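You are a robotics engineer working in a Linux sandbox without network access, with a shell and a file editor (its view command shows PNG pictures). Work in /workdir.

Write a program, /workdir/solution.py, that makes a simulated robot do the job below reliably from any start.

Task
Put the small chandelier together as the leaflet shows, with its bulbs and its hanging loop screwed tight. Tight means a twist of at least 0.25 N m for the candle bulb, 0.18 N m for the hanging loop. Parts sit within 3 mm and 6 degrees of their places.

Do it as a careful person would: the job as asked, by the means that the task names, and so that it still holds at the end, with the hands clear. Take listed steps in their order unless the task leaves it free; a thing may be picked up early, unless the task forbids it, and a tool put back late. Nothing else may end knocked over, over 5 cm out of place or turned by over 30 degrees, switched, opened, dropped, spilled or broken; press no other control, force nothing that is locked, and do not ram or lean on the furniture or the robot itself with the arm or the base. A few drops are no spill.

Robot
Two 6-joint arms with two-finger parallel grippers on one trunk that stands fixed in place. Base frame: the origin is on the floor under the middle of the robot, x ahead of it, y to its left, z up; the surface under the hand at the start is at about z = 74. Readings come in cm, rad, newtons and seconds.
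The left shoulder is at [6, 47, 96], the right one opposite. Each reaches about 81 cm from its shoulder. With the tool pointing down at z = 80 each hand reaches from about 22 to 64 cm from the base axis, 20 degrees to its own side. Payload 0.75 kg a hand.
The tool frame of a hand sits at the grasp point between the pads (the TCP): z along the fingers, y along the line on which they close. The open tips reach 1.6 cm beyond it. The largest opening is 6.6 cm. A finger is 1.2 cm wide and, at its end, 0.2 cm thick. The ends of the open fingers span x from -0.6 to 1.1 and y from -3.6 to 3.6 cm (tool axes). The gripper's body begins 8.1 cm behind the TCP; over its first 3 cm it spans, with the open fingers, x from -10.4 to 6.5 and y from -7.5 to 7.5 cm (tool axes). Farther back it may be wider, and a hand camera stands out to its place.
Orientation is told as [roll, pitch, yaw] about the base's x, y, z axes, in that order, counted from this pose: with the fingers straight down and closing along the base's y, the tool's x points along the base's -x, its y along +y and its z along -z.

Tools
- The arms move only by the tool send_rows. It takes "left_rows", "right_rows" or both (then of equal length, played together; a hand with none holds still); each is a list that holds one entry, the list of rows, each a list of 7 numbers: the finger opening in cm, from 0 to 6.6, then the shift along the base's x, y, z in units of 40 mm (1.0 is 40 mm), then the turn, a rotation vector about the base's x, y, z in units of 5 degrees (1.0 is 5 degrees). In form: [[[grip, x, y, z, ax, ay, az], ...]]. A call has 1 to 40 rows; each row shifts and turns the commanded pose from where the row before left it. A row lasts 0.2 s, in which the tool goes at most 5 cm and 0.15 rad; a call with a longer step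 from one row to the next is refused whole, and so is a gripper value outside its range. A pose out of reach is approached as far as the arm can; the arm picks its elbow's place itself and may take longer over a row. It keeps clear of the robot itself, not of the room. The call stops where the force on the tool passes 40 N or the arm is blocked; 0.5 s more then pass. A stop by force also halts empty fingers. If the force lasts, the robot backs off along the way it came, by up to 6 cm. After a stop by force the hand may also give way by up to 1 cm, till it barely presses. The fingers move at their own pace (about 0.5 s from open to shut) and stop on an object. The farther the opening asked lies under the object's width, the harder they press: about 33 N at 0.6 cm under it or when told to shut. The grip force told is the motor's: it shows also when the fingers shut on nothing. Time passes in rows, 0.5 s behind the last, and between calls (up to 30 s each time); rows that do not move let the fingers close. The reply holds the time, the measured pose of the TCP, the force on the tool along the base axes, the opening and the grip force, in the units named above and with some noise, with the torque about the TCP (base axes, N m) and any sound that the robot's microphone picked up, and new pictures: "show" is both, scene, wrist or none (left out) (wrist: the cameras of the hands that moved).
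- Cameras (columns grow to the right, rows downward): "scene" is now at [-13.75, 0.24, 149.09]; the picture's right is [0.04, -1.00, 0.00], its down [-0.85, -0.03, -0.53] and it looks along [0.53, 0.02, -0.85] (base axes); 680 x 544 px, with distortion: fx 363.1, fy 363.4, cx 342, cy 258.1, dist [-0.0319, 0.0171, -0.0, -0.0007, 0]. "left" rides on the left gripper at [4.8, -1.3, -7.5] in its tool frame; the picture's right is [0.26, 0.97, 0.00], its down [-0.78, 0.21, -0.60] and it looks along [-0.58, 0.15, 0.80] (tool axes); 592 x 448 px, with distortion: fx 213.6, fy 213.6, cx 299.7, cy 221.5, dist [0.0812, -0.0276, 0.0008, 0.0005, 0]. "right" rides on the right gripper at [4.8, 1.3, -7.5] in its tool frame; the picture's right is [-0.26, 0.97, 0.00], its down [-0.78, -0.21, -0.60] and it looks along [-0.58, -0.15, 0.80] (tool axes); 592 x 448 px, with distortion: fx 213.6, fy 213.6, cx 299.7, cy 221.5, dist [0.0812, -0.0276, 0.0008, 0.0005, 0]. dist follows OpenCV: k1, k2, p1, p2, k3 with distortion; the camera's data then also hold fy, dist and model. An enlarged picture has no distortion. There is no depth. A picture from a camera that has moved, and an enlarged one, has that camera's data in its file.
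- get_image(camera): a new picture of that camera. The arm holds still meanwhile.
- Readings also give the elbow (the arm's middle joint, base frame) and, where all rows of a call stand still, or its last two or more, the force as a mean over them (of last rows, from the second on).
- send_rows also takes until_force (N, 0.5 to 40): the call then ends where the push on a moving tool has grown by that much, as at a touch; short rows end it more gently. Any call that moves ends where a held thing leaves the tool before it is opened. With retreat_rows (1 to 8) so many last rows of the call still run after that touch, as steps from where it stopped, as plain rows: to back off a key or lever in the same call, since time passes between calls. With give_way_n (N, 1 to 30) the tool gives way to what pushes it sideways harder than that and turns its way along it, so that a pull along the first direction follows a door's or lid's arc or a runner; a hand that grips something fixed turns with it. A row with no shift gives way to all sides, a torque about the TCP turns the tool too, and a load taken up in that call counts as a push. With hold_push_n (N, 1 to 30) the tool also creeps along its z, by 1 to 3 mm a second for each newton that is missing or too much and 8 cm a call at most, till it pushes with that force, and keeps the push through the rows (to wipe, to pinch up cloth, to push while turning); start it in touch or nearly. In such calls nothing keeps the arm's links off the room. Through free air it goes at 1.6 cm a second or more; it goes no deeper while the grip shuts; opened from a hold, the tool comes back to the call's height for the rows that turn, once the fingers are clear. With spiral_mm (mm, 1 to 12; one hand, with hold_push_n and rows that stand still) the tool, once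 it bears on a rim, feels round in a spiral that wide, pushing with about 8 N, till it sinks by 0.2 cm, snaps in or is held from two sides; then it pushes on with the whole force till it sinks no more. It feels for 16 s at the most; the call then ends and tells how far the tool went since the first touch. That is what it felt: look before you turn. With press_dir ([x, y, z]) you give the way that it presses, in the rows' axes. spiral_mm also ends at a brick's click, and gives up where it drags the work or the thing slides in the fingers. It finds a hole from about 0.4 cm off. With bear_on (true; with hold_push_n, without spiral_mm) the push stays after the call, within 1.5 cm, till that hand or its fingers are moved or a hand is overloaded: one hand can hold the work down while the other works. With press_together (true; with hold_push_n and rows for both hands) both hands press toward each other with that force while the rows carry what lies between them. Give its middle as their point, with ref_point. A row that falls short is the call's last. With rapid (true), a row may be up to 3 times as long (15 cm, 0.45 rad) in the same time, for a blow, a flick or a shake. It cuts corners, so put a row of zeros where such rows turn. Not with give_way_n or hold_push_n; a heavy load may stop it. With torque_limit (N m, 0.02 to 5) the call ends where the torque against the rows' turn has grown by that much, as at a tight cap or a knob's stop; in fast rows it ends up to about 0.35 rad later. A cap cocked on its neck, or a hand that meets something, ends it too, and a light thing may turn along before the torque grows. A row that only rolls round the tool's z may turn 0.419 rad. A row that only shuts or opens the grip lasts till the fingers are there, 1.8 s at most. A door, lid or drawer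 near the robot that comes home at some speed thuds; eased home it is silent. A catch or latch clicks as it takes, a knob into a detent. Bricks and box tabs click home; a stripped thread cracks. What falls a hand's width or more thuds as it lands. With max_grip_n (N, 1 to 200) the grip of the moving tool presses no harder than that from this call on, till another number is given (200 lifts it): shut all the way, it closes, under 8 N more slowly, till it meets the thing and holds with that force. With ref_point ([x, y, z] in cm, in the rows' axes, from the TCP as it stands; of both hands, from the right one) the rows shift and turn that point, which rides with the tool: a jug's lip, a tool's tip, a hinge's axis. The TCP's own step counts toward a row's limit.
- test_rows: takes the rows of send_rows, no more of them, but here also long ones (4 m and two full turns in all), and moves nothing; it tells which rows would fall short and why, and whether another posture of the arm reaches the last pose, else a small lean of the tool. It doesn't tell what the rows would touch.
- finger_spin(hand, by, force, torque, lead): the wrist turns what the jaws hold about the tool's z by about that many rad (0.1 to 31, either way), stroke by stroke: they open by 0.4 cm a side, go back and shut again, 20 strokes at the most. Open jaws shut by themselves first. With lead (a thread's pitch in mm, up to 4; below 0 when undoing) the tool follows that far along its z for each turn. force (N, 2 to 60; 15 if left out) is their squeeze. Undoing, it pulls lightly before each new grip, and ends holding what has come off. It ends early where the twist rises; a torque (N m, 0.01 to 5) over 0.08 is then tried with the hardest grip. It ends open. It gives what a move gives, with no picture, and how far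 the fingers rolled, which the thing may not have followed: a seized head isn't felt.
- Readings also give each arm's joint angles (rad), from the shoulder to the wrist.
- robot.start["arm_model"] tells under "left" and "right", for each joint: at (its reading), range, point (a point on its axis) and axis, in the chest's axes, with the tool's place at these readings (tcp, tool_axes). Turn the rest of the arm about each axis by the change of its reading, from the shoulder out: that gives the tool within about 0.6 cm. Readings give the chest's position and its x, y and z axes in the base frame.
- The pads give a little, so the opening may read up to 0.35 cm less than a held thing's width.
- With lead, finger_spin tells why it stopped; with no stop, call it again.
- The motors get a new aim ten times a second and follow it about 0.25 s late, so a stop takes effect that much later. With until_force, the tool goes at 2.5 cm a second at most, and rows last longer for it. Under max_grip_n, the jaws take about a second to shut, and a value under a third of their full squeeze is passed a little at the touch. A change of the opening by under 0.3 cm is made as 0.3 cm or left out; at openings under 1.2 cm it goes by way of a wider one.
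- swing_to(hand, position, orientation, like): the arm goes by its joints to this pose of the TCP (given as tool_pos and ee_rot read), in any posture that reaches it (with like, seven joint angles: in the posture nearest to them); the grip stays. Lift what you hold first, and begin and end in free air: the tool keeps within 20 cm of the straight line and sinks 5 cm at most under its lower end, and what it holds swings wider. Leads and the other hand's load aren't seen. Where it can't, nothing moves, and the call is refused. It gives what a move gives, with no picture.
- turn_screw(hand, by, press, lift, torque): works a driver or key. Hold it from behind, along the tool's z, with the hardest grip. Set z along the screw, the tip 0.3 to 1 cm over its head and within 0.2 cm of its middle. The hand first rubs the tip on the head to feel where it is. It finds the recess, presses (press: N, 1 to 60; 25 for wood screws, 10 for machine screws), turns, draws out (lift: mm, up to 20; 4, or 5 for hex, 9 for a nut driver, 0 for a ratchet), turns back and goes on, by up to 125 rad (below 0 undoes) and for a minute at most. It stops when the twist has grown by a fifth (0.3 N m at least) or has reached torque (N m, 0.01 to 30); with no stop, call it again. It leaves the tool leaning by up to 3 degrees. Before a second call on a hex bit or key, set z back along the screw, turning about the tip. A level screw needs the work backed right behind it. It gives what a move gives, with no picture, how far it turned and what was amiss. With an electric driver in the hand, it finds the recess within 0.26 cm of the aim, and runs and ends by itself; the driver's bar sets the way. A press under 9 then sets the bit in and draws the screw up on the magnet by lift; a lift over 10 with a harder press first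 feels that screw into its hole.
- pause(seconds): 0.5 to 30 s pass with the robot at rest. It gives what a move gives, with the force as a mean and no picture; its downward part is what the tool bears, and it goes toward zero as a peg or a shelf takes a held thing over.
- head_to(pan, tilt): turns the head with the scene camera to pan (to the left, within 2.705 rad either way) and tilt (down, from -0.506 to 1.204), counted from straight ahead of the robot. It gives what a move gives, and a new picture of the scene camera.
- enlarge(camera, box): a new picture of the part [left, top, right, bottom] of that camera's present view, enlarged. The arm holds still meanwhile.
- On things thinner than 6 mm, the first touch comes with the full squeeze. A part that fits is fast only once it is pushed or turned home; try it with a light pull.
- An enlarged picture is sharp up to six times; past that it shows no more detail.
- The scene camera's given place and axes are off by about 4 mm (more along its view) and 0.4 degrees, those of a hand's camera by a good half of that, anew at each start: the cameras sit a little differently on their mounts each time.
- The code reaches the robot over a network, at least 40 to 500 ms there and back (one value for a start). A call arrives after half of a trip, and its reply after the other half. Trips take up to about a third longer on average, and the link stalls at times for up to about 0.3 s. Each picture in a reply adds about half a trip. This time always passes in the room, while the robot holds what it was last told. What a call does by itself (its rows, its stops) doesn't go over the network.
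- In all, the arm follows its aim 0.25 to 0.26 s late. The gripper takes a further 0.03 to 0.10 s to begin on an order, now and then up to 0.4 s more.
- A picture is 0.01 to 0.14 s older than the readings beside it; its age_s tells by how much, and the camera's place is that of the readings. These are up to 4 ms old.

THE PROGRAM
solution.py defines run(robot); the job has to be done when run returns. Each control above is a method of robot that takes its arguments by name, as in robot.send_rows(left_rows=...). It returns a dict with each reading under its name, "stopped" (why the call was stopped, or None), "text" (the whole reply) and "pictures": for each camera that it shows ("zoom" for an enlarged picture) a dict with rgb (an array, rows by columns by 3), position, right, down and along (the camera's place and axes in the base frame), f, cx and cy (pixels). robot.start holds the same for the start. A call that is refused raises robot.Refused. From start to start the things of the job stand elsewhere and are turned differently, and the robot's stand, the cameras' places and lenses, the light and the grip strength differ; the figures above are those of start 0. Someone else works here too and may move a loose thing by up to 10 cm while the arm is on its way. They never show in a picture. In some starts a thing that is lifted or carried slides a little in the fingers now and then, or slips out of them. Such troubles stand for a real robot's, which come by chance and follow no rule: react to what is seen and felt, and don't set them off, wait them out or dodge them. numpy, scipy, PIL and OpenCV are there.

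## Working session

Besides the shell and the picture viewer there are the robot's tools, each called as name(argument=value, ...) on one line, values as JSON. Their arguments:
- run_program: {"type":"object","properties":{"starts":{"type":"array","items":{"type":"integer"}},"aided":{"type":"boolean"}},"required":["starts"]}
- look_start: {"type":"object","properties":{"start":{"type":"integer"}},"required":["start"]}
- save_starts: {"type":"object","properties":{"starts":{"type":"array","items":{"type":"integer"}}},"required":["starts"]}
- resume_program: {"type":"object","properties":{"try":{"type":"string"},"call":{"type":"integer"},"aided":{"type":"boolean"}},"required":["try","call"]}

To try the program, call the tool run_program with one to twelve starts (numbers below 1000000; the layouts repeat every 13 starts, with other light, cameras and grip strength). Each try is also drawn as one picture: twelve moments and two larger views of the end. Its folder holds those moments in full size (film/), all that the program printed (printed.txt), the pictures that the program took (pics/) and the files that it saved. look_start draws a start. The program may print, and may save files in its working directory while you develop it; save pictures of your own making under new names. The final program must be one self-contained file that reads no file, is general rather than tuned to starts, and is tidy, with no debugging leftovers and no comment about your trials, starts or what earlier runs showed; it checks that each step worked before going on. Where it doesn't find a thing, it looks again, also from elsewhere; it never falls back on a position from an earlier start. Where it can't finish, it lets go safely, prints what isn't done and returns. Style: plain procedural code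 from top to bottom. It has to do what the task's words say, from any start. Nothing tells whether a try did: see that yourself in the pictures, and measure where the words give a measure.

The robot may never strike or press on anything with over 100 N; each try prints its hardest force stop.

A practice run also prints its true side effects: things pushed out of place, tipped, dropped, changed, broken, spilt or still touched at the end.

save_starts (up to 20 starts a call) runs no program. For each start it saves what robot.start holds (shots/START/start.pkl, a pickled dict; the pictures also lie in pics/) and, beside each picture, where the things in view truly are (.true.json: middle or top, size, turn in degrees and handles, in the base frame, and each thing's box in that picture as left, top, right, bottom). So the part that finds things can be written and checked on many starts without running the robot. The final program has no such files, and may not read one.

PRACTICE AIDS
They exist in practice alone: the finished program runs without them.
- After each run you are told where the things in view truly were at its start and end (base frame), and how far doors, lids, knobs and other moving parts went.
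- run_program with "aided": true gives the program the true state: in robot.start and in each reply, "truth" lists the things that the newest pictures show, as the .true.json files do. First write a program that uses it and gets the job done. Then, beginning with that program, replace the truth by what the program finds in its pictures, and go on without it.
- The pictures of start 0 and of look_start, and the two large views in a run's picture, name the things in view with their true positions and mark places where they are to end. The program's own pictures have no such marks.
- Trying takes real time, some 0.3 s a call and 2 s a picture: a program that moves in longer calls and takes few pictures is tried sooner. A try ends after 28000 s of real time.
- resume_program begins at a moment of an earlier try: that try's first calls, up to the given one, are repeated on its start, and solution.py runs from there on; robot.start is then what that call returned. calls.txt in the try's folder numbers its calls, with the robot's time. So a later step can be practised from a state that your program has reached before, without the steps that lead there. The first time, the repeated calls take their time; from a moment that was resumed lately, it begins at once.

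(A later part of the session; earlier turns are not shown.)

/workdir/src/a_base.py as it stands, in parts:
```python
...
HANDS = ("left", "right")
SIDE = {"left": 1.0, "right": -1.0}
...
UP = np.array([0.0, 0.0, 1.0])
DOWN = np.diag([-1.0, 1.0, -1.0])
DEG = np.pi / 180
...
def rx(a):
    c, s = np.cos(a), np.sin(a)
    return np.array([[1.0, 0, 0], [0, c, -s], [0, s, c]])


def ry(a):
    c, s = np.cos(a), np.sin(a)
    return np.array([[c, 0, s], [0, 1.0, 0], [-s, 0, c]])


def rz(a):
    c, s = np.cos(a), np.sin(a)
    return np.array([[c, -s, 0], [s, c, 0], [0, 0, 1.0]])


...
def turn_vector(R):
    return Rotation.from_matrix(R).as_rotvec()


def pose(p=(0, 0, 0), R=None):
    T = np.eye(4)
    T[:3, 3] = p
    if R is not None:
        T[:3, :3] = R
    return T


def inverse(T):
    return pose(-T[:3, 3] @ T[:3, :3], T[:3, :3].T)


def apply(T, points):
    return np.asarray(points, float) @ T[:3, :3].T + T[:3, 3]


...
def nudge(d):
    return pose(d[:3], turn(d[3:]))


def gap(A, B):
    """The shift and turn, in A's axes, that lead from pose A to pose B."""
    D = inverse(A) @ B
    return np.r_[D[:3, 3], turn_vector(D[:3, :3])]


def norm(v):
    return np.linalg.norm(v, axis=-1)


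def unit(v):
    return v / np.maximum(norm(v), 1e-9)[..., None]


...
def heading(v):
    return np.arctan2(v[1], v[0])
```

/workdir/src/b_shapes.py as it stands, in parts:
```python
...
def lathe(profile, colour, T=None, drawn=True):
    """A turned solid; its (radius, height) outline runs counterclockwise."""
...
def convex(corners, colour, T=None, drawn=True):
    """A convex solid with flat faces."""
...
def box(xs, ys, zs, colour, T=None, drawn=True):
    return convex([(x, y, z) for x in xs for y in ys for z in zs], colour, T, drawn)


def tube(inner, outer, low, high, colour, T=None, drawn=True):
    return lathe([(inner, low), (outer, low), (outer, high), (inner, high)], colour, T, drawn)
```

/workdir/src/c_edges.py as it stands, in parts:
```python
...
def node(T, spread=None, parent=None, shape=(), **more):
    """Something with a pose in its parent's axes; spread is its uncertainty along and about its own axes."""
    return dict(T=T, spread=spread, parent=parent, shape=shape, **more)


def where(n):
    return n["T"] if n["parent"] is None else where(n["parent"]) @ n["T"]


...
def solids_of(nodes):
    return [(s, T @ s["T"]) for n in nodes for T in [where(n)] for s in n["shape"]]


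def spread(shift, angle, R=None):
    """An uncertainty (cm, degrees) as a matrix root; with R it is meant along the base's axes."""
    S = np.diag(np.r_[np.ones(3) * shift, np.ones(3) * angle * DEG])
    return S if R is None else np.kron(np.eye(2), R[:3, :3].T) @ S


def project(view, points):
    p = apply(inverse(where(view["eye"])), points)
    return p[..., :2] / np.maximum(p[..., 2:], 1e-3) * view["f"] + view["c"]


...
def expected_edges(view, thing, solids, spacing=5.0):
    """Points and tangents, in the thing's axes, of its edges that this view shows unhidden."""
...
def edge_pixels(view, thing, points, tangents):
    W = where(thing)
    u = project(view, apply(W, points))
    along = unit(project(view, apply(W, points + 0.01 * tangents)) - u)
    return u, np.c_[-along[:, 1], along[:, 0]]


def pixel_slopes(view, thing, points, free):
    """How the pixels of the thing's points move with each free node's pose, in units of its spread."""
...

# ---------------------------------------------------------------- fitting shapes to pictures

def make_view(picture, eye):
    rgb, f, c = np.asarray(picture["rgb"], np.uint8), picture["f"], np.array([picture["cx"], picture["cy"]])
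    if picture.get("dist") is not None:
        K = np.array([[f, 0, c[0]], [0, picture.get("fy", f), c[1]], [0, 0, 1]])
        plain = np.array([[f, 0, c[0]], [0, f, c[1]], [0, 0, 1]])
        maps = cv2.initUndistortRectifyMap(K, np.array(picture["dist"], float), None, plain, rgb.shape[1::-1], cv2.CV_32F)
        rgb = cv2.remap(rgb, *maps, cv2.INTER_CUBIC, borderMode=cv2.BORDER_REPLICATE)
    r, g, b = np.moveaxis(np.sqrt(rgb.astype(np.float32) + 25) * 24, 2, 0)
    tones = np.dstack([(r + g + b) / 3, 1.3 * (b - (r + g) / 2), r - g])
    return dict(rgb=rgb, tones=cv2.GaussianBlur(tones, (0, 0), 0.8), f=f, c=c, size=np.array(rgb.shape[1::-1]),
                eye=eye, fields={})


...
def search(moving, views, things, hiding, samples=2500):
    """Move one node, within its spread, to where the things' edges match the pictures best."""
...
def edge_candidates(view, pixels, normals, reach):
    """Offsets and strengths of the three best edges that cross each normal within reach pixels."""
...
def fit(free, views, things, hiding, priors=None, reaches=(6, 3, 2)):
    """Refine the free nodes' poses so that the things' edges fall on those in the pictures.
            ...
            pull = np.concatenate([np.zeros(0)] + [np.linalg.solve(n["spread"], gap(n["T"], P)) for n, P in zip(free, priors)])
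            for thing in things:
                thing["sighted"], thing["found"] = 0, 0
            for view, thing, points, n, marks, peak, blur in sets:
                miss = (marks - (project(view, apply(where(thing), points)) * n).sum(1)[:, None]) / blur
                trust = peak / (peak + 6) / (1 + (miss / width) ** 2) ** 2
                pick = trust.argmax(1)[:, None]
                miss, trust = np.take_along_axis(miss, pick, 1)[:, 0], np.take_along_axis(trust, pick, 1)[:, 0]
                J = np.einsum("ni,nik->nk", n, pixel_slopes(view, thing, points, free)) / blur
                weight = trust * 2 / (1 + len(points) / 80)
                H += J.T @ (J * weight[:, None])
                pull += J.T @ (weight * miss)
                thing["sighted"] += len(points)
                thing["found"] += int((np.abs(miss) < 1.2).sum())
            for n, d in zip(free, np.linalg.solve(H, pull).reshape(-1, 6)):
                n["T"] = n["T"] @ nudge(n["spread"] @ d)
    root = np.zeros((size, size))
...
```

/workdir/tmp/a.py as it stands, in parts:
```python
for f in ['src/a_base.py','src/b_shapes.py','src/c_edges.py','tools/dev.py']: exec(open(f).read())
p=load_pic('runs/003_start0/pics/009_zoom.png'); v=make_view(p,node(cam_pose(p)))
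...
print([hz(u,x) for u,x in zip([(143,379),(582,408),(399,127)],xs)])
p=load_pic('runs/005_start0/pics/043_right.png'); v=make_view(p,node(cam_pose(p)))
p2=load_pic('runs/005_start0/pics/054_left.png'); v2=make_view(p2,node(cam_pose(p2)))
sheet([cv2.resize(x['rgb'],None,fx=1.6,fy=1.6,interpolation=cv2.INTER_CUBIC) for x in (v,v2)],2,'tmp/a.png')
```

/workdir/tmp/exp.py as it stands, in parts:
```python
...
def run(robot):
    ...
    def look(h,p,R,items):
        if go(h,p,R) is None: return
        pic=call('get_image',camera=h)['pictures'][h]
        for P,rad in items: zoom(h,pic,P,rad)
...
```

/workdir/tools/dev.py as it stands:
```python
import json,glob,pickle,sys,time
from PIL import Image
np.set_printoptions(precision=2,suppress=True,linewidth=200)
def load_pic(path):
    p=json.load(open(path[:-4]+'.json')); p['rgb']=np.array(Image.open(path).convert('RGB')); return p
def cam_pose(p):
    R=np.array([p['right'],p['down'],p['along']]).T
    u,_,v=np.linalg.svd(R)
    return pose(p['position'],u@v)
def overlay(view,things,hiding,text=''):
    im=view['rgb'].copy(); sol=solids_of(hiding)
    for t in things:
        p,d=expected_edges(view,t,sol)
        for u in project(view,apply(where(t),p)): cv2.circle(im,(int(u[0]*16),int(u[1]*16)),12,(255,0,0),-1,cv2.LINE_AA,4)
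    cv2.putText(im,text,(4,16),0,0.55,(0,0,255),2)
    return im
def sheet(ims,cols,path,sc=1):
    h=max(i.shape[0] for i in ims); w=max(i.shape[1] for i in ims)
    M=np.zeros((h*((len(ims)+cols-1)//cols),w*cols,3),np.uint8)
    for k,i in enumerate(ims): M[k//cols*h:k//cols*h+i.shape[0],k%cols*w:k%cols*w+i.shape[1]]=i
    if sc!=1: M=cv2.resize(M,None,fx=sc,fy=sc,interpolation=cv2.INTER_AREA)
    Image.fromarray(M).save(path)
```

View /workdir/tmp/a.png

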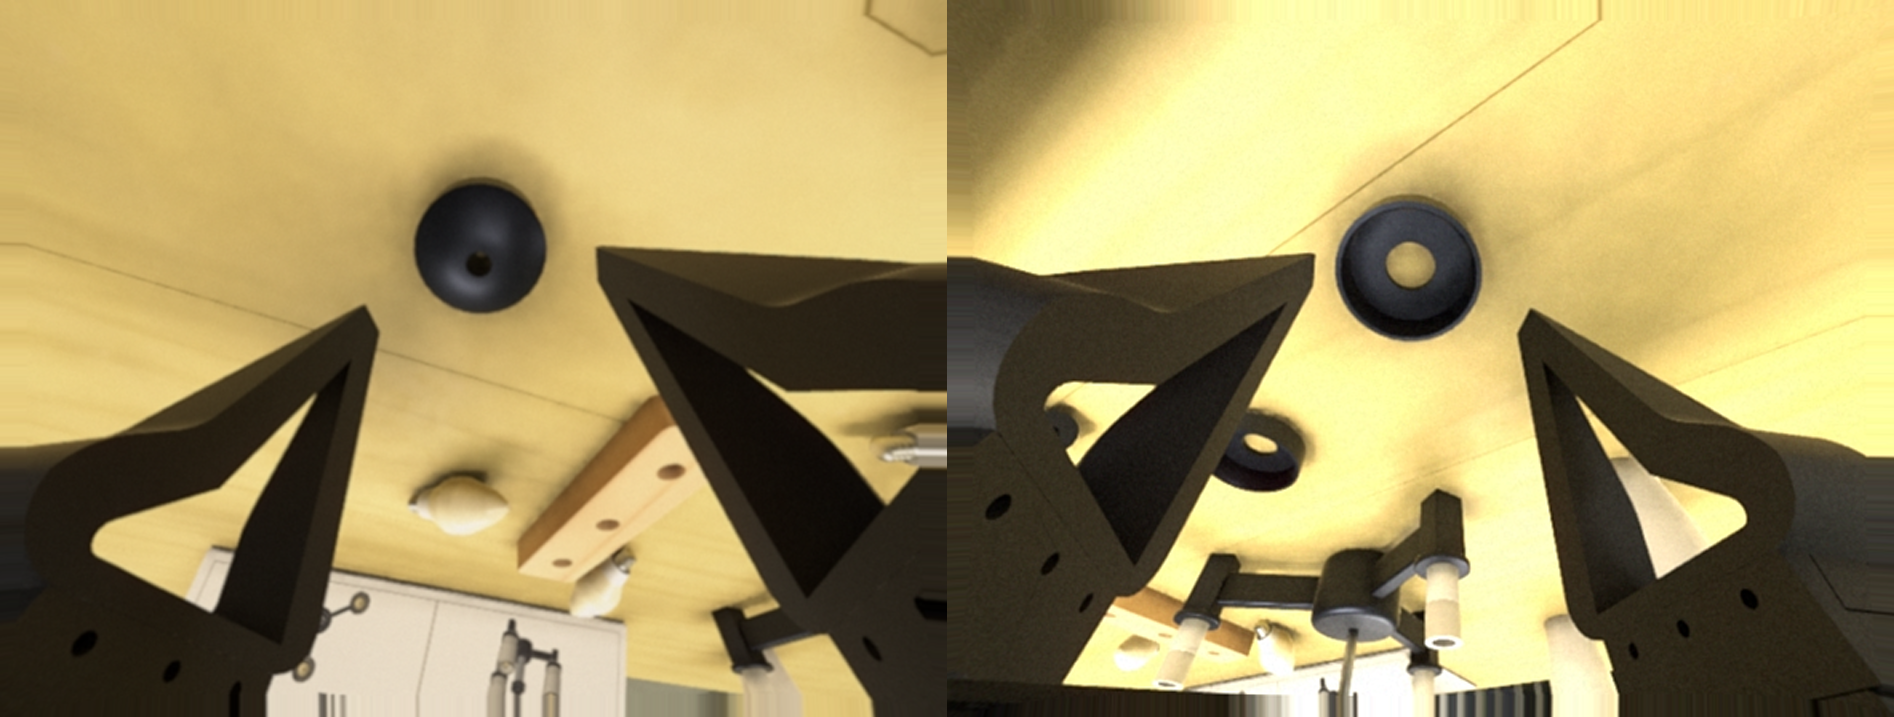

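```bash
cd /workdir && python3 - <<'E'
s=open('src/c_edges.py').read()
s=s.replace("""        rgb = cv2.remap(rgb, *maps, cv2.INTER_CUBIC, borderMode=cv2.BORDER_REPLICATE)
""","""        filled = cv2.remap(np.ones(rgb.shape[:2], np.uint8), *maps, cv2.INTER_NEAREST)
        cut = next((k for k in range(1, 60) if filled[k:-k, k:-k].all()), 60)
        rgb = cv2.remap(rgb, *maps, cv2.INTER_CUBIC, borderMode=cv2.BORDER_REPLICATE)[cut:-cut, cut:-cut]
        c = c - cut
""")
open('src/c_edges.py','w').write(s)
E
cat > tmp/ba.py <<'E'
for f in ['src/a_base.py','src/b_shapes.py','src/c_edges.py','tools/dev.py']: exec(open(f).read())
from scipy.spatial import cKDTree
import os
P=dict(sl_i=.45,sl_o=1.4,sl_h=8,co_i=.45,co_o=2.4,co_b=2.4,co_z=1.2,co_r2=1.4,co_z2=1.8,co_h=2.0,cu_i=1.05,cu_o=2.8,cu_w=2.6,cu_f=.3,cu_h=1.7,
 sh_i=2.1,sh_b=2.35,sh_z1=2,sh_r1=2.35,sh_r2=2.75,sh_z2=4,sh_o=3.0,sh_t=2.7,sh_h=9.8,
 b_t=.58,b_z0=1.2,b_r0=.85,b_z1=2.4,b_r1=1.05,b_z2=3.3,b_r2=1.5,b_z3=4.2,b_r3=1.65,b_z4=5.4,b_r4=1.45,b_z5=6.9,b_r5=.8,b_z6=7.8,b_r6=.2,
 l_i=.42,l_o=1.2,l_h=1.85,l_z=3.35,l_R=1.5,l_r=.35,
 hub=3.3,hub_h=4.5,hub_c=.35,R=11.8,disc=1.7,d0=4.1,d1=4.5,so=.97,si=.62,sh=8.,rod=.4,rod_h=15.8,rod_t=.27,rod_c=.25,post=1.0,aw=.5,a0=1.6,a1=3.4,
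 bl=9,bw=2.4,bh=2.2,bp=6,bhole=.72,
 fx0=-.6,fx1=.6,fz=1.6,fy=0.,ft=.2,fbx0=-1.5,fbx1=1.5,fby=2.5,fbi=0.)
if os.path.exists('tmp/P.json'): P.update(json.load(open('tmp/P.json')))
def shapes(P):
    globals().update({'_'+k:v for k,v in P.items()})
    S={}
    S['sleeve']=[tube(_sl_i,_sl_o,0,_sl_h,'metal')]
    S['collar']=[lathe([(_co_i,0),(_co_b,0),(_co_o,_co_z),(_co_r2,_co_z2),(_co_i,_co_h)],'black')]
    S['cup']=[lathe([(_cu_i,0),(_cu_o,0),(_cu_o,_cu_h),(_cu_w,_cu_h),(_cu_w,_cu_f),(_cu_i,_cu_f)],'black')]
    S['shade']=[lathe([(_sh_i,0),(_sh_b,0),(_sh_r1,_sh_z1),(_sh_r2,_sh_z2),(_sh_o,_sh_h),(_sh_t,_sh_h)],'white')]
    S['bulb']=[lathe([(0,0),(.4,0),(_b_t,.2),(_b_t,_b_z0),(0,_b_z0)],'metal'),lathe([(0,_b_z0),(_b_r0,_b_z0),(_b_r1,_b_z1),(_b_r2,_b_z2),(_b_r3,_b_z3),(_b_r4,_b_z4),(_b_r5,_b_z5),(_b_r6,_b_z6),(0,8)],'white')]
    t=np.arange(16)*np.pi/8
    S['loop']=[lathe([(_l_i,0),(_l_o,0),(_l_o,_l_h-.12),(_l_o-.04,_l_h-.04),(_l_o-.12,_l_h),(0,_l_h),(0,1.4),(_l_i,1.4)],'black'),lathe(np.c_[_l_R+_l_r*np.cos(t),_l_r*np.sin(t)],'black',pose((0,0,_l_z),rx(np.pi/2)))]
    F=[lathe([(0,0),(_hub-_hub_c,0),(_hub-.3*_hub_c,.3*_hub_c),(_hub,_hub_c),(_hub,_hub_h-_hub_c),(_hub-.3*_hub_c,_hub_h-.3*_hub_c),(_hub-_hub_c,_hub_h),(0,_hub_h)],'black'),lathe([(0,_hub_h-.3),(_rod,_hub_h-.3),(_rod,_rod_h-_rod_c),(_rod_t,_rod_h),(0,_rod_h)],'metal')]
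    for k in range(3):
        A=pose(R=rz(k*2*np.pi/3)); B=A@pose((_R,0,0))
        F+=[box((2.8,_R),(-_aw,_aw),(_a0,_a1),'black',A),box((-_post,_post),(-_post,_post),(0,_d0+.1),'black',B),tube(0,_disc,_d0,_d1,'black',B),tube(_si,_so,_d1,_sh,'white',B)]
    S['frame']=F
    S['block']=[box((-_bl,_bl),(-_bw,_bw),(0,_bh),'wood')]+[tube(0,_bhole,_bh-.2,_bh+.001,'wood',pose((x*_bp,0,0))) for x in (-1,0,1)]
    fing=[(x,y,_fz) for x in (_fx0,_fx1) for y in (_fy,_ft)]+[(x,y,-3) for x in (_fbx0,_fbx1) for y in (_fbi,_fby)]
    S['fingers']=[convex((np.array(fing)+[0,3.3,0])*[1,s,1],'black') for s in (1,-1)]+[box((-2.1,2.1),(s*3.25,s*7.5),(-8.1,-2.5),'black',drawn=False) for s in (1,-1)]
    return S
S=shapes(P)
KIND={'chandelier frame':'frame','shade cup':'cup','opal shade':'shade','stem sleeve':'sleeve','stem collar':'collar','candle bulb':'bulb','hanging loop':'loop','bulb block':'block'}
things=[]
dirs=iter([8,140,148,-84])
for t in json.load(open('shots/0/pics/000_scene.true.json'))['things']:
    k=KIND[t['name']]; c=np.array(t['centre']); h=t['size'][2]
    if k=='frame': R=rz((t['yaw']+90)*DEG); T=pose(np.r_[(c-2.95*R[:,0])[:2],74],R); sp=spread([.05,.05,.002],[.01,.01,.3])
    elif t['tilt']==0: T=pose([c[0],c[1],74]); sp=spread([.03,.03,.002],.01)
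    else:
        R=rz(next(dirs)*DEG)@ry(t['tilt']*DEG)@rz(np.pi/2); T=pose(c-h/2*R[:,2],R); sp=spread(.4,[6,6,1])
    things.append(node(T,sp,None,S[k],kind=k,prior=T))
def tool_of(r,h): return pose(r[h+'_tool_pos'],Rotation.from_euler('xyz',r[h+'_ee_rot']).as_matrix()@DOWN)
views=[];hands=[];eyes={}
L=pickle.load(open('runs/005_start0/log.pkl','rb'))
files=sorted(glob.glob('runs/005_start0/pics/*.png'))[3:]
withpic=[l for l in L if l[2]['pictures']]
for f,(n,k,r) in zip(files,withpic):
    h=k.get('camera')
    if h not in HANDS: continue
    p=load_pic(f); C=cam_pose(p)
    if h not in eyes: eyes[h]=inverse(tool_of(r,h))@C; eyes[h+'f']=node(inverse(eyes[h]),spread(.2,.25),None,S['fingers'],kind='fingers',prior=inverse(eyes[h]))
    if n=='get_image':
        hand=node(C@inverse(eyes[h]),spread(.7,3),prior=C@inverse(eyes[h]),h=h); hands.append(hand); eye=node(eyes[h],None,hand)
        fing=node(pose(),None,hand,S['fingers'])
    v=make_view(p,eye); v['name']=f[-14:]; v['hide']=things+[fing]; v['things']=things; views.append(v)
    if n=='get_image':
        t0=time.time();search(hand,[v],things,v['hide']);t1=time.time(); fit([hand],[v],things,v['hide'],[hand['prior']])
        print(f,gap(hand['prior'],hand['T'])/[1,1,1,DEG,DEG,DEG],sum(t['found'] for t in things),sum(t['sighted'] for t in things),round(t1-t0,2),round(time.time()-t1,2))
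for i in range(9,14):
    p=load_pic(f'runs/003_start0/pics/{i:03d}_zoom.png')
    if i==9: sc=node(cam_pose(p),spread(.6,.5),prior=cam_pose(p))
    v=make_view(p,sc); v['name']=str(i); v['hide']=things; v['things']=things; views.append(v)
search(sc,views[-5:],things,things); fit([sc],views[-5:],things,things,[sc['prior']]); print(gap(sc['prior'],sc['T'])/[1,1,1,DEG,DEG,DEG])
for t in things:
    if t['kind'] in('bulb','loop'): search(t,views[-5:],[t],things); fit([t],views[-5:],[t],things); t['prior']=t['T']
for h,fs in (('left',['054_left','055_zoom','056_zoom','074_left']),('right',['043_right','024_zoom','027_zoom','045_zoom','031_zoom'])):
    vs=[make_view(load_pic(f'runs/005_start0/pics/{f}.png'),node(pose())) for f in fs]
    for v in vs: v['name']='f'; v['hide']=v['things']=[eyes[h+'f']]
    views+=vs; search(eyes[h+'f'],vs,[eyes[h+'f']],[eyes[h+'f']])
allthings=things+[eyes['leftf'],eyes['rightf']]
free=hands+[sc]+allthings
names=[k for k in P if k not in('sl_h','sh_h','rod_h','fz','fy')]; P0=dict(P)
for it,reach in enumerate([8,8,6,5,4,3,3,2,2]):
    S=shapes(P); SS=[shapes({**P,k:P[k]+.001}) for k in names]
    for t in allthings: t['shape']=S[t['kind']]
    def same(a,b): return all(np.array_equal(x.get('a',x.get('corners')),y.get('a',y.get('corners'))) and np.array_equal(x['T'],y['T']) for x,y in zip(a,b))
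    dep={k:[j for j in range(len(names)) if not same(S[k],SS[j][k])] for k in S}
    n=6*len(free); N=n+len(names)
    H=np.eye(N); H[n:,n:]*=1/.3**2
    b=np.r_[np.concatenate([np.linalg.solve(f['spread'],gap(f['T'],f['prior'])) for f in free]),[(P0[k]-P[k])/.3**2 for k in names]]
    res=[]
    for v in views:
        sol=solids_of(v['hide'])
        for t in v['things']:
            p,d=expected_edges(v,t,sol)
            if len(p)<4: continue
            u,nn=edge_pixels(v,t,p,d); depth=np.median(norm(apply(where(t),p)-where(v['eye'])[:3,3])); blur=max(1,.02*v['f']/depth)
            off,peak=edge_candidates(v,u,nn,int(np.ceil(reach*blur*1.5))); miss=off/blur
            tr=peak/(peak+6)/(1+(miss/(.5*reach))**2)**2; k=tr.argmax(1); i=np.arange(len(k)); miss=miss[i,k]; tr=tr[i,k]
            J=np.zeros((len(p),N)); J[:,:n]=np.einsum('ni,nik->nk',nn,pixel_slopes(v,t,p,free))
            for j in dep[t['kind']]:
                p2,_=expected_edges(v,{**t,'shape':SS[j][t['kind']]},[])
                dd,ii=cKDTree(p2).query(p)
                J[:,n+j]=np.where(dd<.006,((project(v,apply(where(t),p2[ii]))-u)*nn).sum(1)/.001,0)
            J/=blur; w=tr*2/(1+len(p)/300)
            H+=J.T@(J*w[:,None]); b+=J.T@(w*miss); res.append(miss)
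    x=np.linalg.solve(H,b)*1.3
    for f,d in zip(free,x[:n].reshape(-1,6)): f['T']=f['T']@nudge(f['spread']@d)
    for k,d in zip(names,x[n:]): P[k]+=d
    res=np.abs(np.concatenate(res)); print(it,np.median(res),(res<1).mean())
sd=np.sqrt(np.diag(np.linalg.inv(H)))[n:]
print(' '.join(f'{k}={P[k]:.3f}'+(f'±{s:.2f}' if s>.015 else '') for k,s in zip(names,sd)))
json.dump(P,open('tmp/P.json','w'))
for f in hands+[sc]+allthings[-2:]: print(f.get('h'),gap(f['prior'],f['T'])/[1,1,1,DEG,DEG,DEG])
for t in things:
    if t['kind'] in('bulb','loop','frame'): print(t['kind'],t['T'][:3,3],np.arccos(t['T'][2,2])/DEG,heading(t['T'][:3,2])/DEG,t['T'][2,0])
pickle.dump([(t['kind'],t['T']) for t in things],open('tmp/things0.pkl','wb'))
sel=[v for v in views if any(v['name'].startswith('s/'+x) for x in ('017','018','024','031','033','036','037','038','045','048','055','059','065'))]+[v for v in views if v['name'] in('9','11')]+[views[-5]]
sheet([overlay(v,v['things'],v['hide'],v['name']) for v in sel],4,'tmp/a.png',.72)
E
time python3 tmp/ba.py
```

```text
Traceback (most recent call last):
  File "/workdir/tmp/ba.py", line 51, in <module>
    if h not in eyes: eyes[h]=inverse(tool_of(r,h))@C; eyes[h+'f']=node(inverse(eyes[h]),spread(.2,.25),None,S['fingers'],kind='fingers',prior=inverse(eyes[h]))
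                                      ~~~~~~~^^^^^
  File "/workdir/tmp/ba.py", line 42, in tool_of
    def tool_of(r,h): return pose(r[h+'_tool_pos'],Rotation.from_euler('xyz',r[h+'_ee_rot']).as_matrix()@DOWN)
                                  ~^^^^^^^^^^^^^^^
KeyError: 'right_tool_pos'

real	0m0.375s
user	0m0.557s
sys	0m0.020s
```

View /workdir/tmp/a.png

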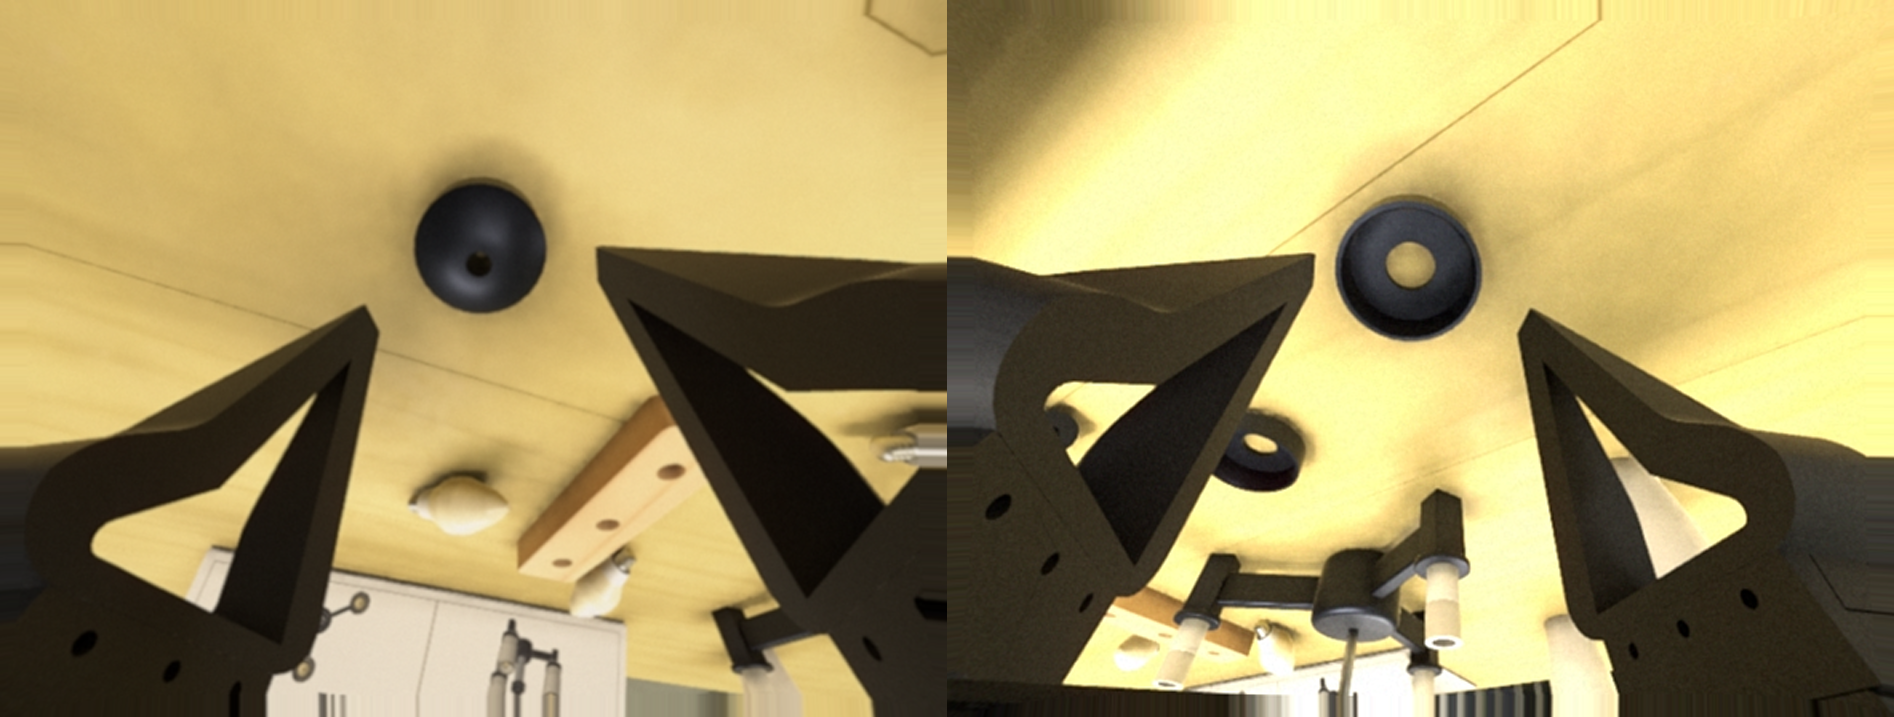

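```bash
cd /workdir && python3 - <<'E'
s=open('tmp/ba.py').read()
s=s.replace("withpic=[l for l in L if l[2]['pictures']]","""last={}
for l in L: last.update(l[2]); l[2].update(last)
withpic=[l for l in L if l[2]['pictures']]""").replace("[8,140,148,-84]","[-14,125,150,-96]").replace("[6,6,1]","[8,8,1]")
open('tmp/ba.py','w').write(s)
E
time python3 tmp/ba.py
```

```text
runs/005_start0/pics/014_right.png [-0.57  0.13  0.05  2.06 -2.98 -3.26] 265 369 0.08 0.09
runs/005_start0/pics/016_right.png [-0.56 -0.14  0.13  2.87 -0.14 -5.16] 415 552 0.09 0.11
runs/005_start0/pics/020_right.png [-0.56  0.02  0.03  3.09 -0.47 -3.99] 428 573 0.09 0.1
runs/005_start0/pics/023_right.png [ 0.01  0.35 -0.05  0.85 -2.54 -4.67] 262 412 0.08 0.1
runs/005_start0/pics/026_right.png [-0.51  0.02 -0.11  2.37  1.19 -4.77] 198 326 0.09 0.09
runs/005_start0/pics/030_right.png [-0.35  0.18  0.18  2.36 -1.71 -4.72] 262 395 0.08 0.09
runs/005_start0/pics/035_right.png [-0.36 -0.16  0.17  3.24  0.1  -4.21] 379 551 0.09 0.1
runs/005_start0/pics/040_right.png [-0.42 -0.12  0.02  3.67  0.26 -4.73] 216 245 0.08 0.09
runs/005_start0/pics/043_right.png [-0.4   0.12  0.03  2.59  0.42 -5.65] 233 270 0.08 0.08
runs/005_start0/pics/047_right.png [-0.24  0.14 -0.04  2.11  0.4  -6.05] 215 242 0.08 0.08
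runs/005_start0/pics/052_left.png [ 0.49  0.49 -0.73  2.44  1.71  0.58] 436 551 0.09 0.1
runs/005_start0/pics/054_left.png [ 0.58  0.51 -0.64  1.7   1.56  0.02] 377 547 0.09 0.1
runs/005_start0/pics/058_left.png [ 0.22  0.48 -0.61  0.23  2.24 -0.03] 248 301 0.09 0.08
runs/005_start0/pics/062_left.png [ 0.24  0.32 -0.59  0.66  2.47  0.45] 323 418 0.08 0.08
runs/005_start0/pics/064_left.png [ 0.29  0.33 -0.56  1.3   2.04  1.02] 265 348 0.08 0.08
runs/005_start0/pics/067_left.png [ 0.5   0.41 -0.56  2.49  1.23  0.86] 420 552 0.09 0.1
runs/005_start0/pics/072_left.png [ 0.81  0.42 -0.62  2.48  0.5   0.9 ] 306 425 0.08 0.09
runs/005_start0/pics/074_left.png [ 0.82  0.38 -0.65  2.09  0.68  0.36] 314 434 0.08 0.09
[-0.13 -0.14 -0.26 -0.73  0.28 -0.41]
0 1.0170486280694604 0.4950010867202782
1 0.5885354587151953 0.6739488418048084
2 0.46235594153404236 0.7258531258531259
3 0.41845908761024475 0.7408418409128132
4 0.39464491605758667 0.7499044394692295
5 0.37686285376548767 0.7588389349628983
6 0.36564441393970426 0.7605280384027929
7 0.35829145928336087 0.7655883476078774
8 0.34842514991760254 0.7642019099590723
sl_i=0.439 sl_o=1.390 co_i=0.441 co_o=2.385 co_b=2.382 co_z=1.187 co_r2=1.295±0.24 co_z2=1.867±0.10 co_h=2.001 cu_i=1.002 cu_o=2.780 cu_w=2.585 cu_f=0.236 cu_h=1.637 sh_i=2.012 sh_b=2.324 sh_z1=1.736±0.11 sh_r1=2.424±0.02 sh_r2=2.824 sh_z2=4.059±0.07 sh_o=3.013 sh_t=2.679 b_t=0.555 b_z0=1.319 b_r0=0.849 b_z1=2.526±0.02 b_r1=1.062 b_z2=3.698±0.02 b_r2=1.638 b_z3=4.255±0.14 b_r3=1.659 b_z4=4.980±0.02 b_r4=1.637 b_z5=6.946±0.02 b_r5=0.902 b_z6=7.900±0.03 b_r6=0.227±0.02 l_i=0.433 l_o=1.186 l_h=1.920 l_z=3.337 l_R=1.397 l_r=0.312 hub=3.318 hub_h=4.487 hub_c=0.360 R=11.814 disc=1.680 d0=4.244 d1=4.509 so=0.957 si=0.624 sh=7.990 rod=0.391 rod_t=0.296 rod_c=0.154±0.02 post=1.033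 aw=0.563 a0=1.274 a1=3.263 bl=9.004 bw=2.386 bh=2.134 bp=6.003 bhole=0.687 fx0=-0.282±0.10 fx1=0.721±0.10 ft=0.165±0.02 fbx0=-1.837±0.13 fbx1=1.590±0.12 fby=2.344±0.23 fbi=0.427±0.04
right [-0.47  0.07  0.07  2.   -3.17 -3.33]
right [-0.52 -0.16  0.18  2.79 -0.09 -5.14]
right [-0.5   0.06  0.12  3.32 -0.6  -4.02]
right [-0.02  0.37  0.19  1.07 -3.01 -4.76]
right [-0.58 -0.05  0.16  2.76  1.03 -4.67]
right [-0.28  0.26  0.18  2.6  -1.68 -4.6 ]
right [-0.4  -0.05  0.2   3.62  0.1  -4.01]
right [-0.36 -0.19  0.03  3.52  0.25 -4.69]
right [-0.32  0.05  0.23  2.62  0.03 -5.66]
right [-0.3   0.04  0.22  1.95  0.02 -6.15]
left [ 0.52  0.51 -0.62  2.33  1.58  0.65]
left [ 0.57  0.47 -0.47  1.46  1.34  0.03]
left [ 0.24  0.48 -0.55  0.44  2.13  0.07]
left [ 0.23  0.38 -0.55  0.68  2.43  0.51]
left [ 0.25  0.37 -0.56  1.3   2.27  0.93]
left [ 0.53  0.39 -0.54  2.37  1.18  1.01]
left [ 0.86  0.42 -0.62  2.54  0.44  0.9 ]
left [ 0.83  0.43 -0.65  2.49  0.53  0.42]
None [-0.18 -0.21 -0.41 -0.77  0.32 -0.42]
None [-0.15 -0.04  0.44 -0.21  0.02  0.2 ]
None [ 0.23  0.11 -0.19  0.05  0.02  0.12]
frame [49.96  3.84 74.  ] 0.008507104041237676 117.61873400280562 7.839665716743978e-05
bulb [ 54.28 -13.34  74.45] 73.68816675221692 -11.487599036824628 0.020169678193550675
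bulb [ 37.66 -11.05  75.68] 91.08193126834318 119.07177958145145 -0.005003837967408407
bulb [ 54.13 -31.1   74.5 ] 74.00580060484013 141.29449837433657 0.04210124192947753
loop [27.31  0.37 74.75] 104.49357350255907 -95.94970173501143 -0.009585355208671499
real	0m52.806s
user	1m39.407s
sys	0m0.499s
```

View /workdir/tmp/a.png

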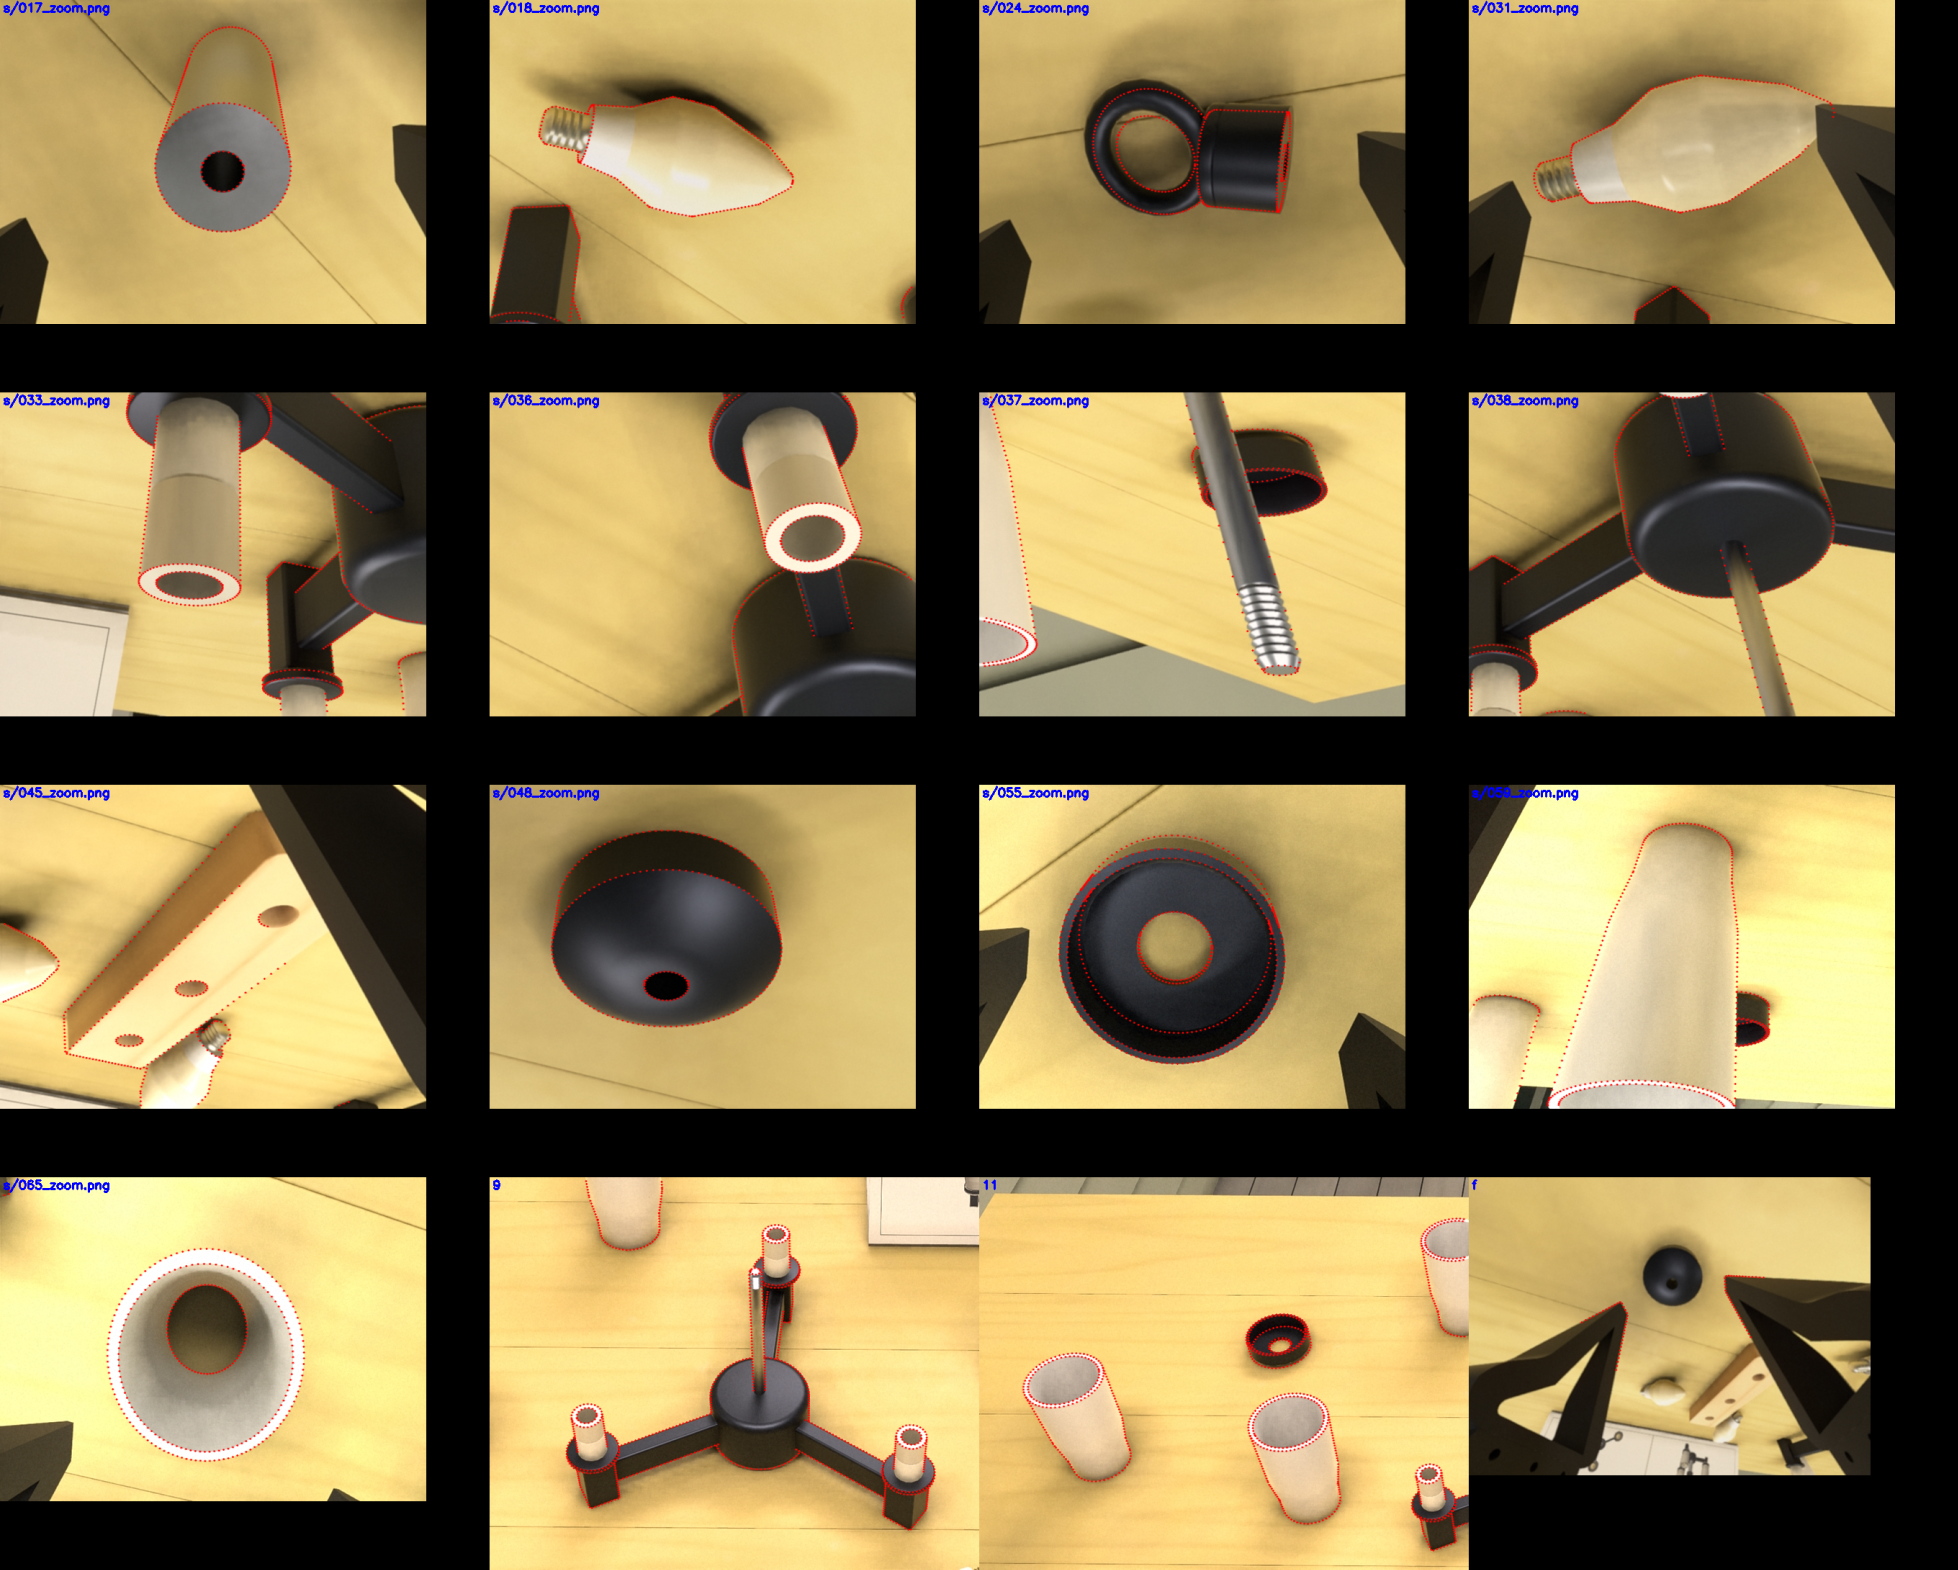

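```bash
cd /workdir && python3 - <<'E'
import json
P=json.load(open('tmp/P.json'))
P.update(l_R=1.5,l_r=.33,l_z=3.4,l_h=1.9,b_z2=3.3,b_r2=1.5,b_z3=4.15,b_r3=1.7,b_z4=5.3,b_r4=1.55)
json.dump(P,open('tmp/P.json','w'))
s=open('tmp/ba.py').read()
s=s.replace("[-14,125,150,-96]","[-11.5,119,141.3,-96]").replace("spread(.4,[8,8,1])","spread(.1,[2,2,1])").replace("if t['kind'] in('bulb','loop'): search","if 0: search").replace("        print(f,gap","        if 0: print(f,gap")
open('tmp/ba.py','w').write(s)
E
python3 tmp/ba.py | grep -E "sl_i|^loop|^bulb|^8"
cat > src/d_arm.py <<'E'


# ---------------------------------------------------------------- the arms

UPPER_ARM, FOREARM, HAND_LENGTH, ARM_BEND = 30.585, 30.0, 19.98, 0.19595
JOINT_LOW = np.array([-2.2, -1.5, 0.3, -2.7, 0.25, -2.9])
JOINT_HIGH = np.array([2.2, 1.17, 2.6, 2.7, 2.1, 2.9])


def shoulder(hand):
    return np.array([6.0, 47.0 * SIDE[hand], 96.0])


def chain(hand, q):
    """The tool's pose at joint angles q, and each joint's place and axis."""
    S, A = shoulder(hand), rz(q[0])
    E = S + UPPER_ARM * (A @ ry(q[1] + ARM_BEND))[:, 2]
    B = A @ ry(q[1] + q[2])
    W = E + FOREARM * B[:, 2]
    C = B @ rz(q[3])
    R = C @ ry(q[4]) @ rz(q[5])
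    axes = np.array([UP, A[:, 1], A[:, 1], B[:, 2], C[:, 1], R[:, 2]])
    return pose(W + HAND_LENGTH * R[:, 2], R), np.array([S, S, E, W, W, W]), axes


def joints_for(hand, T):
    """Joint angles for a pose of the tool, with the elbow up and the wrist bent forward."""
    W = T[:3, 3] - HAND_LENGTH * T[:3, 2] - shoulder(hand)
    bend = np.arccos(np.clip((W @ W - UPPER_ARM ** 2 - FOREARM ** 2) / (2 * UPPER_ARM * FOREARM), -1, 1))
    lift = np.arctan2(np.hypot(W[0], W[1]), W[2]) - np.arctan2(FOREARM * np.sin(bend), UPPER_ARM + FOREARM * np.cos(bend))
    M = (rz(heading(W)) @ ry(lift + bend)).T @ T[:3, :3]
    return np.array([heading(W), lift - ARM_BEND, bend + ARM_BEND,
                     np.arctan2(M[1, 2], M[0, 2]), np.arccos(np.clip(M[2, 2], -1, 1)), np.arctan2(M[2, 1], -M[2, 0])])


def read_pose(reply, hand):
    return pose(reply[hand + "_tool_pos"], Rotation.from_euler("xyz", reply[hand + "_ee_rot"]).as_matrix() @ DOWN)
E
cat > tmp/exp.py <<'E'
import pickle
LOG=[]
def run(robot):
    rng=np.random.default_rng(1)
    aim={}
    def call(name,info=None,**k):
        try: r=getattr(robot,name)(**k)
        except robot.Refused as e:
            print('refused',name,e); return None
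        LOG.append((name,k,{a:(b if a!='pictures' else {c:{x:y for x,y in p.items() if x!='rgb'} for c,p in b.items()}) for a,b in r.items()},info))
        if r['stopped']: print(name,r['stopped'])
        return r
    def swing(h,T):
        aim[h]=T
        return call('swing_to',hand=h,position=T[:3,3].tolist(),orientation=Rotation.from_matrix(T[:3,:3]@DOWN).as_euler('xyz').tolist())
    def go(h,q,g=6.6,show='wrist'):
        q0=joints_for(h,aim[h]); n=2
        while True:
            s=1-(1-np.arange(n+1)/n)**1.6
            Ts=[chain(h,q0+(q-q0)*x)[0] for x in s]
            d=np.array([np.r_[b[:3,3]-a[:3,3],turn_vector(b[:3,:3]@a[:3,:3].T)] for a,b in zip(Ts,Ts[1:])])
            if norm(d[:,:3]).max()<4 and norm(d[:,3:]).max()<.145: break
            n+=1
        rows=[[g]+list(x[:3]/4)+list(x[3:]/(5*DEG)) for x in d]
        while len(rows)>40:
            call('send_rows',**{h+'_rows':[rows[:40]]}); rows=rows[40:]
        r=call('send_rows',dict(h=h,q0=q0,q=q),show=show,**{h+'_rows':[rows]}); aim[h]=Ts[-1]
        if r['stopped']: print(r['text']); swing(h,aim[h])
    for h in HANDS: swing(h,pose([28,46*SIDE[h],102],DOWN))
    call('head_to',pan=0,tilt=0.85)
    pts=np.array([t['centre'] for t in robot.start['truth']])
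    for h in HANDS:
        q0=joints_for(h,pose([34,20*SIDE[h],94],rz(-.6*SIDE[h])@DOWN))
        for a in (-1.5,-.75,0,.75,1.5,.75,0): go(h,q0+[0,0,0,0,0,a])
        for j in range(5):
            for a in (.12,0,-.12,0): go(h,q0+np.eye(6)[j]*a)
        n=0
        while n<40:
            q=np.array([-SIDE[h]*rng.uniform(0,1.2),rng.uniform(-.3,1.1),rng.uniform(.45,1.9),rng.uniform(-.9,.9),rng.uniform(.4,1.9),rng.uniform(-2.8,2.8)])
            T=chain(h,q)[0]; p=T[:3,3]
            if not(91<p[2]<101 and 24<p[0]<(56 if p[1]<12 else 68) and T[2,2]<-.6) or (np.hypot(p[0]-50,p[1]-4)<14 and p[2]<95): continue
            al=T[:3,:3]@[-.4,0,.92]
            if (unit(pts-apply(T,[4.8,0,-7.5]))@al>.8).sum()<4: continue
            go(h,q); n+=1
        go(h,q0)
        for g in (6.6,5,3.5,2,.5):
            go(h,q0,g,'none'); call('enlarge',dict(h=h,g=g),camera=h,box=[150,110,450,337])
        go(h,joints_for(h,pose([28,46*SIDE[h],102],DOWN)),6.6,'none')
    pickle.dump(LOG,open('log.pkl','wb'))
E
cat src/a_base.py src/d_arm.py tmp/exp.py > solution.py
```

```text
8 0.30415618538032185 0.818305713039686
sl_i=0.439 sl_o=1.391 co_i=0.442 co_o=2.386 co_b=2.382 co_z=1.187 co_r2=1.212±0.25 co_z2=1.830±0.10 co_h=2.002 cu_i=1.001 cu_o=2.780 cu_w=2.584 cu_f=0.235 cu_h=1.637 sh_i=2.012 sh_b=2.328 sh_z1=1.646±0.11 sh_r1=2.413 sh_r2=2.825 sh_z2=4.068±0.07 sh_o=3.014 sh_t=2.679 b_t=0.554 b_z0=1.324 b_r0=0.848 b_z1=2.544±0.02 b_r1=1.065 b_z2=3.610±0.06 b_r2=1.597±0.03 b_z3=3.817±0.04 b_r3=1.656 b_z4=4.963±0.02 b_r4=1.646 b_z5=6.944±0.02 b_r5=0.907 b_z6=7.828±0.03 b_r6=0.289±0.03 l_i=0.427 l_o=1.185 l_h=1.819 l_z=3.308 l_R=1.397 l_r=0.322 hub=3.318 hub_h=4.492 hub_c=0.366 R=11.813 disc=1.680 d0=4.247 d1=4.511 so=0.957 si=0.624 sh=7.992 rod=0.391 rod_t=0.294 rod_c=0.146±0.02 post=1.032 aw=0.563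 a0=1.276 a1=3.265 bl=9.005 bw=2.385 bh=2.134 bp=6.003 bhole=0.686 fx0=-0.257±0.10 fx1=0.744±0.10 ft=0.166±0.02 fbx0=-1.848±0.13 fbx1=1.638±0.12 fby=2.259±0.22 fbi=0.443±0.04
bulb [ 54.28 -13.34  74.46] 73.72585813192052 -11.489893199484007 -4.712276215695308e-05
bulb [ 37.66 -11.05  75.68] 91.14004013206839 119.02370780595751 7.61801930808381e-06
bulb [ 54.14 -31.1   74.5 ] 73.98944172302856 141.347428767551 -0.0002194422809689541
loop [26.89  0.34 75.61] 106.1080428147426 -95.85005115881046 0.0013221860439624024
```

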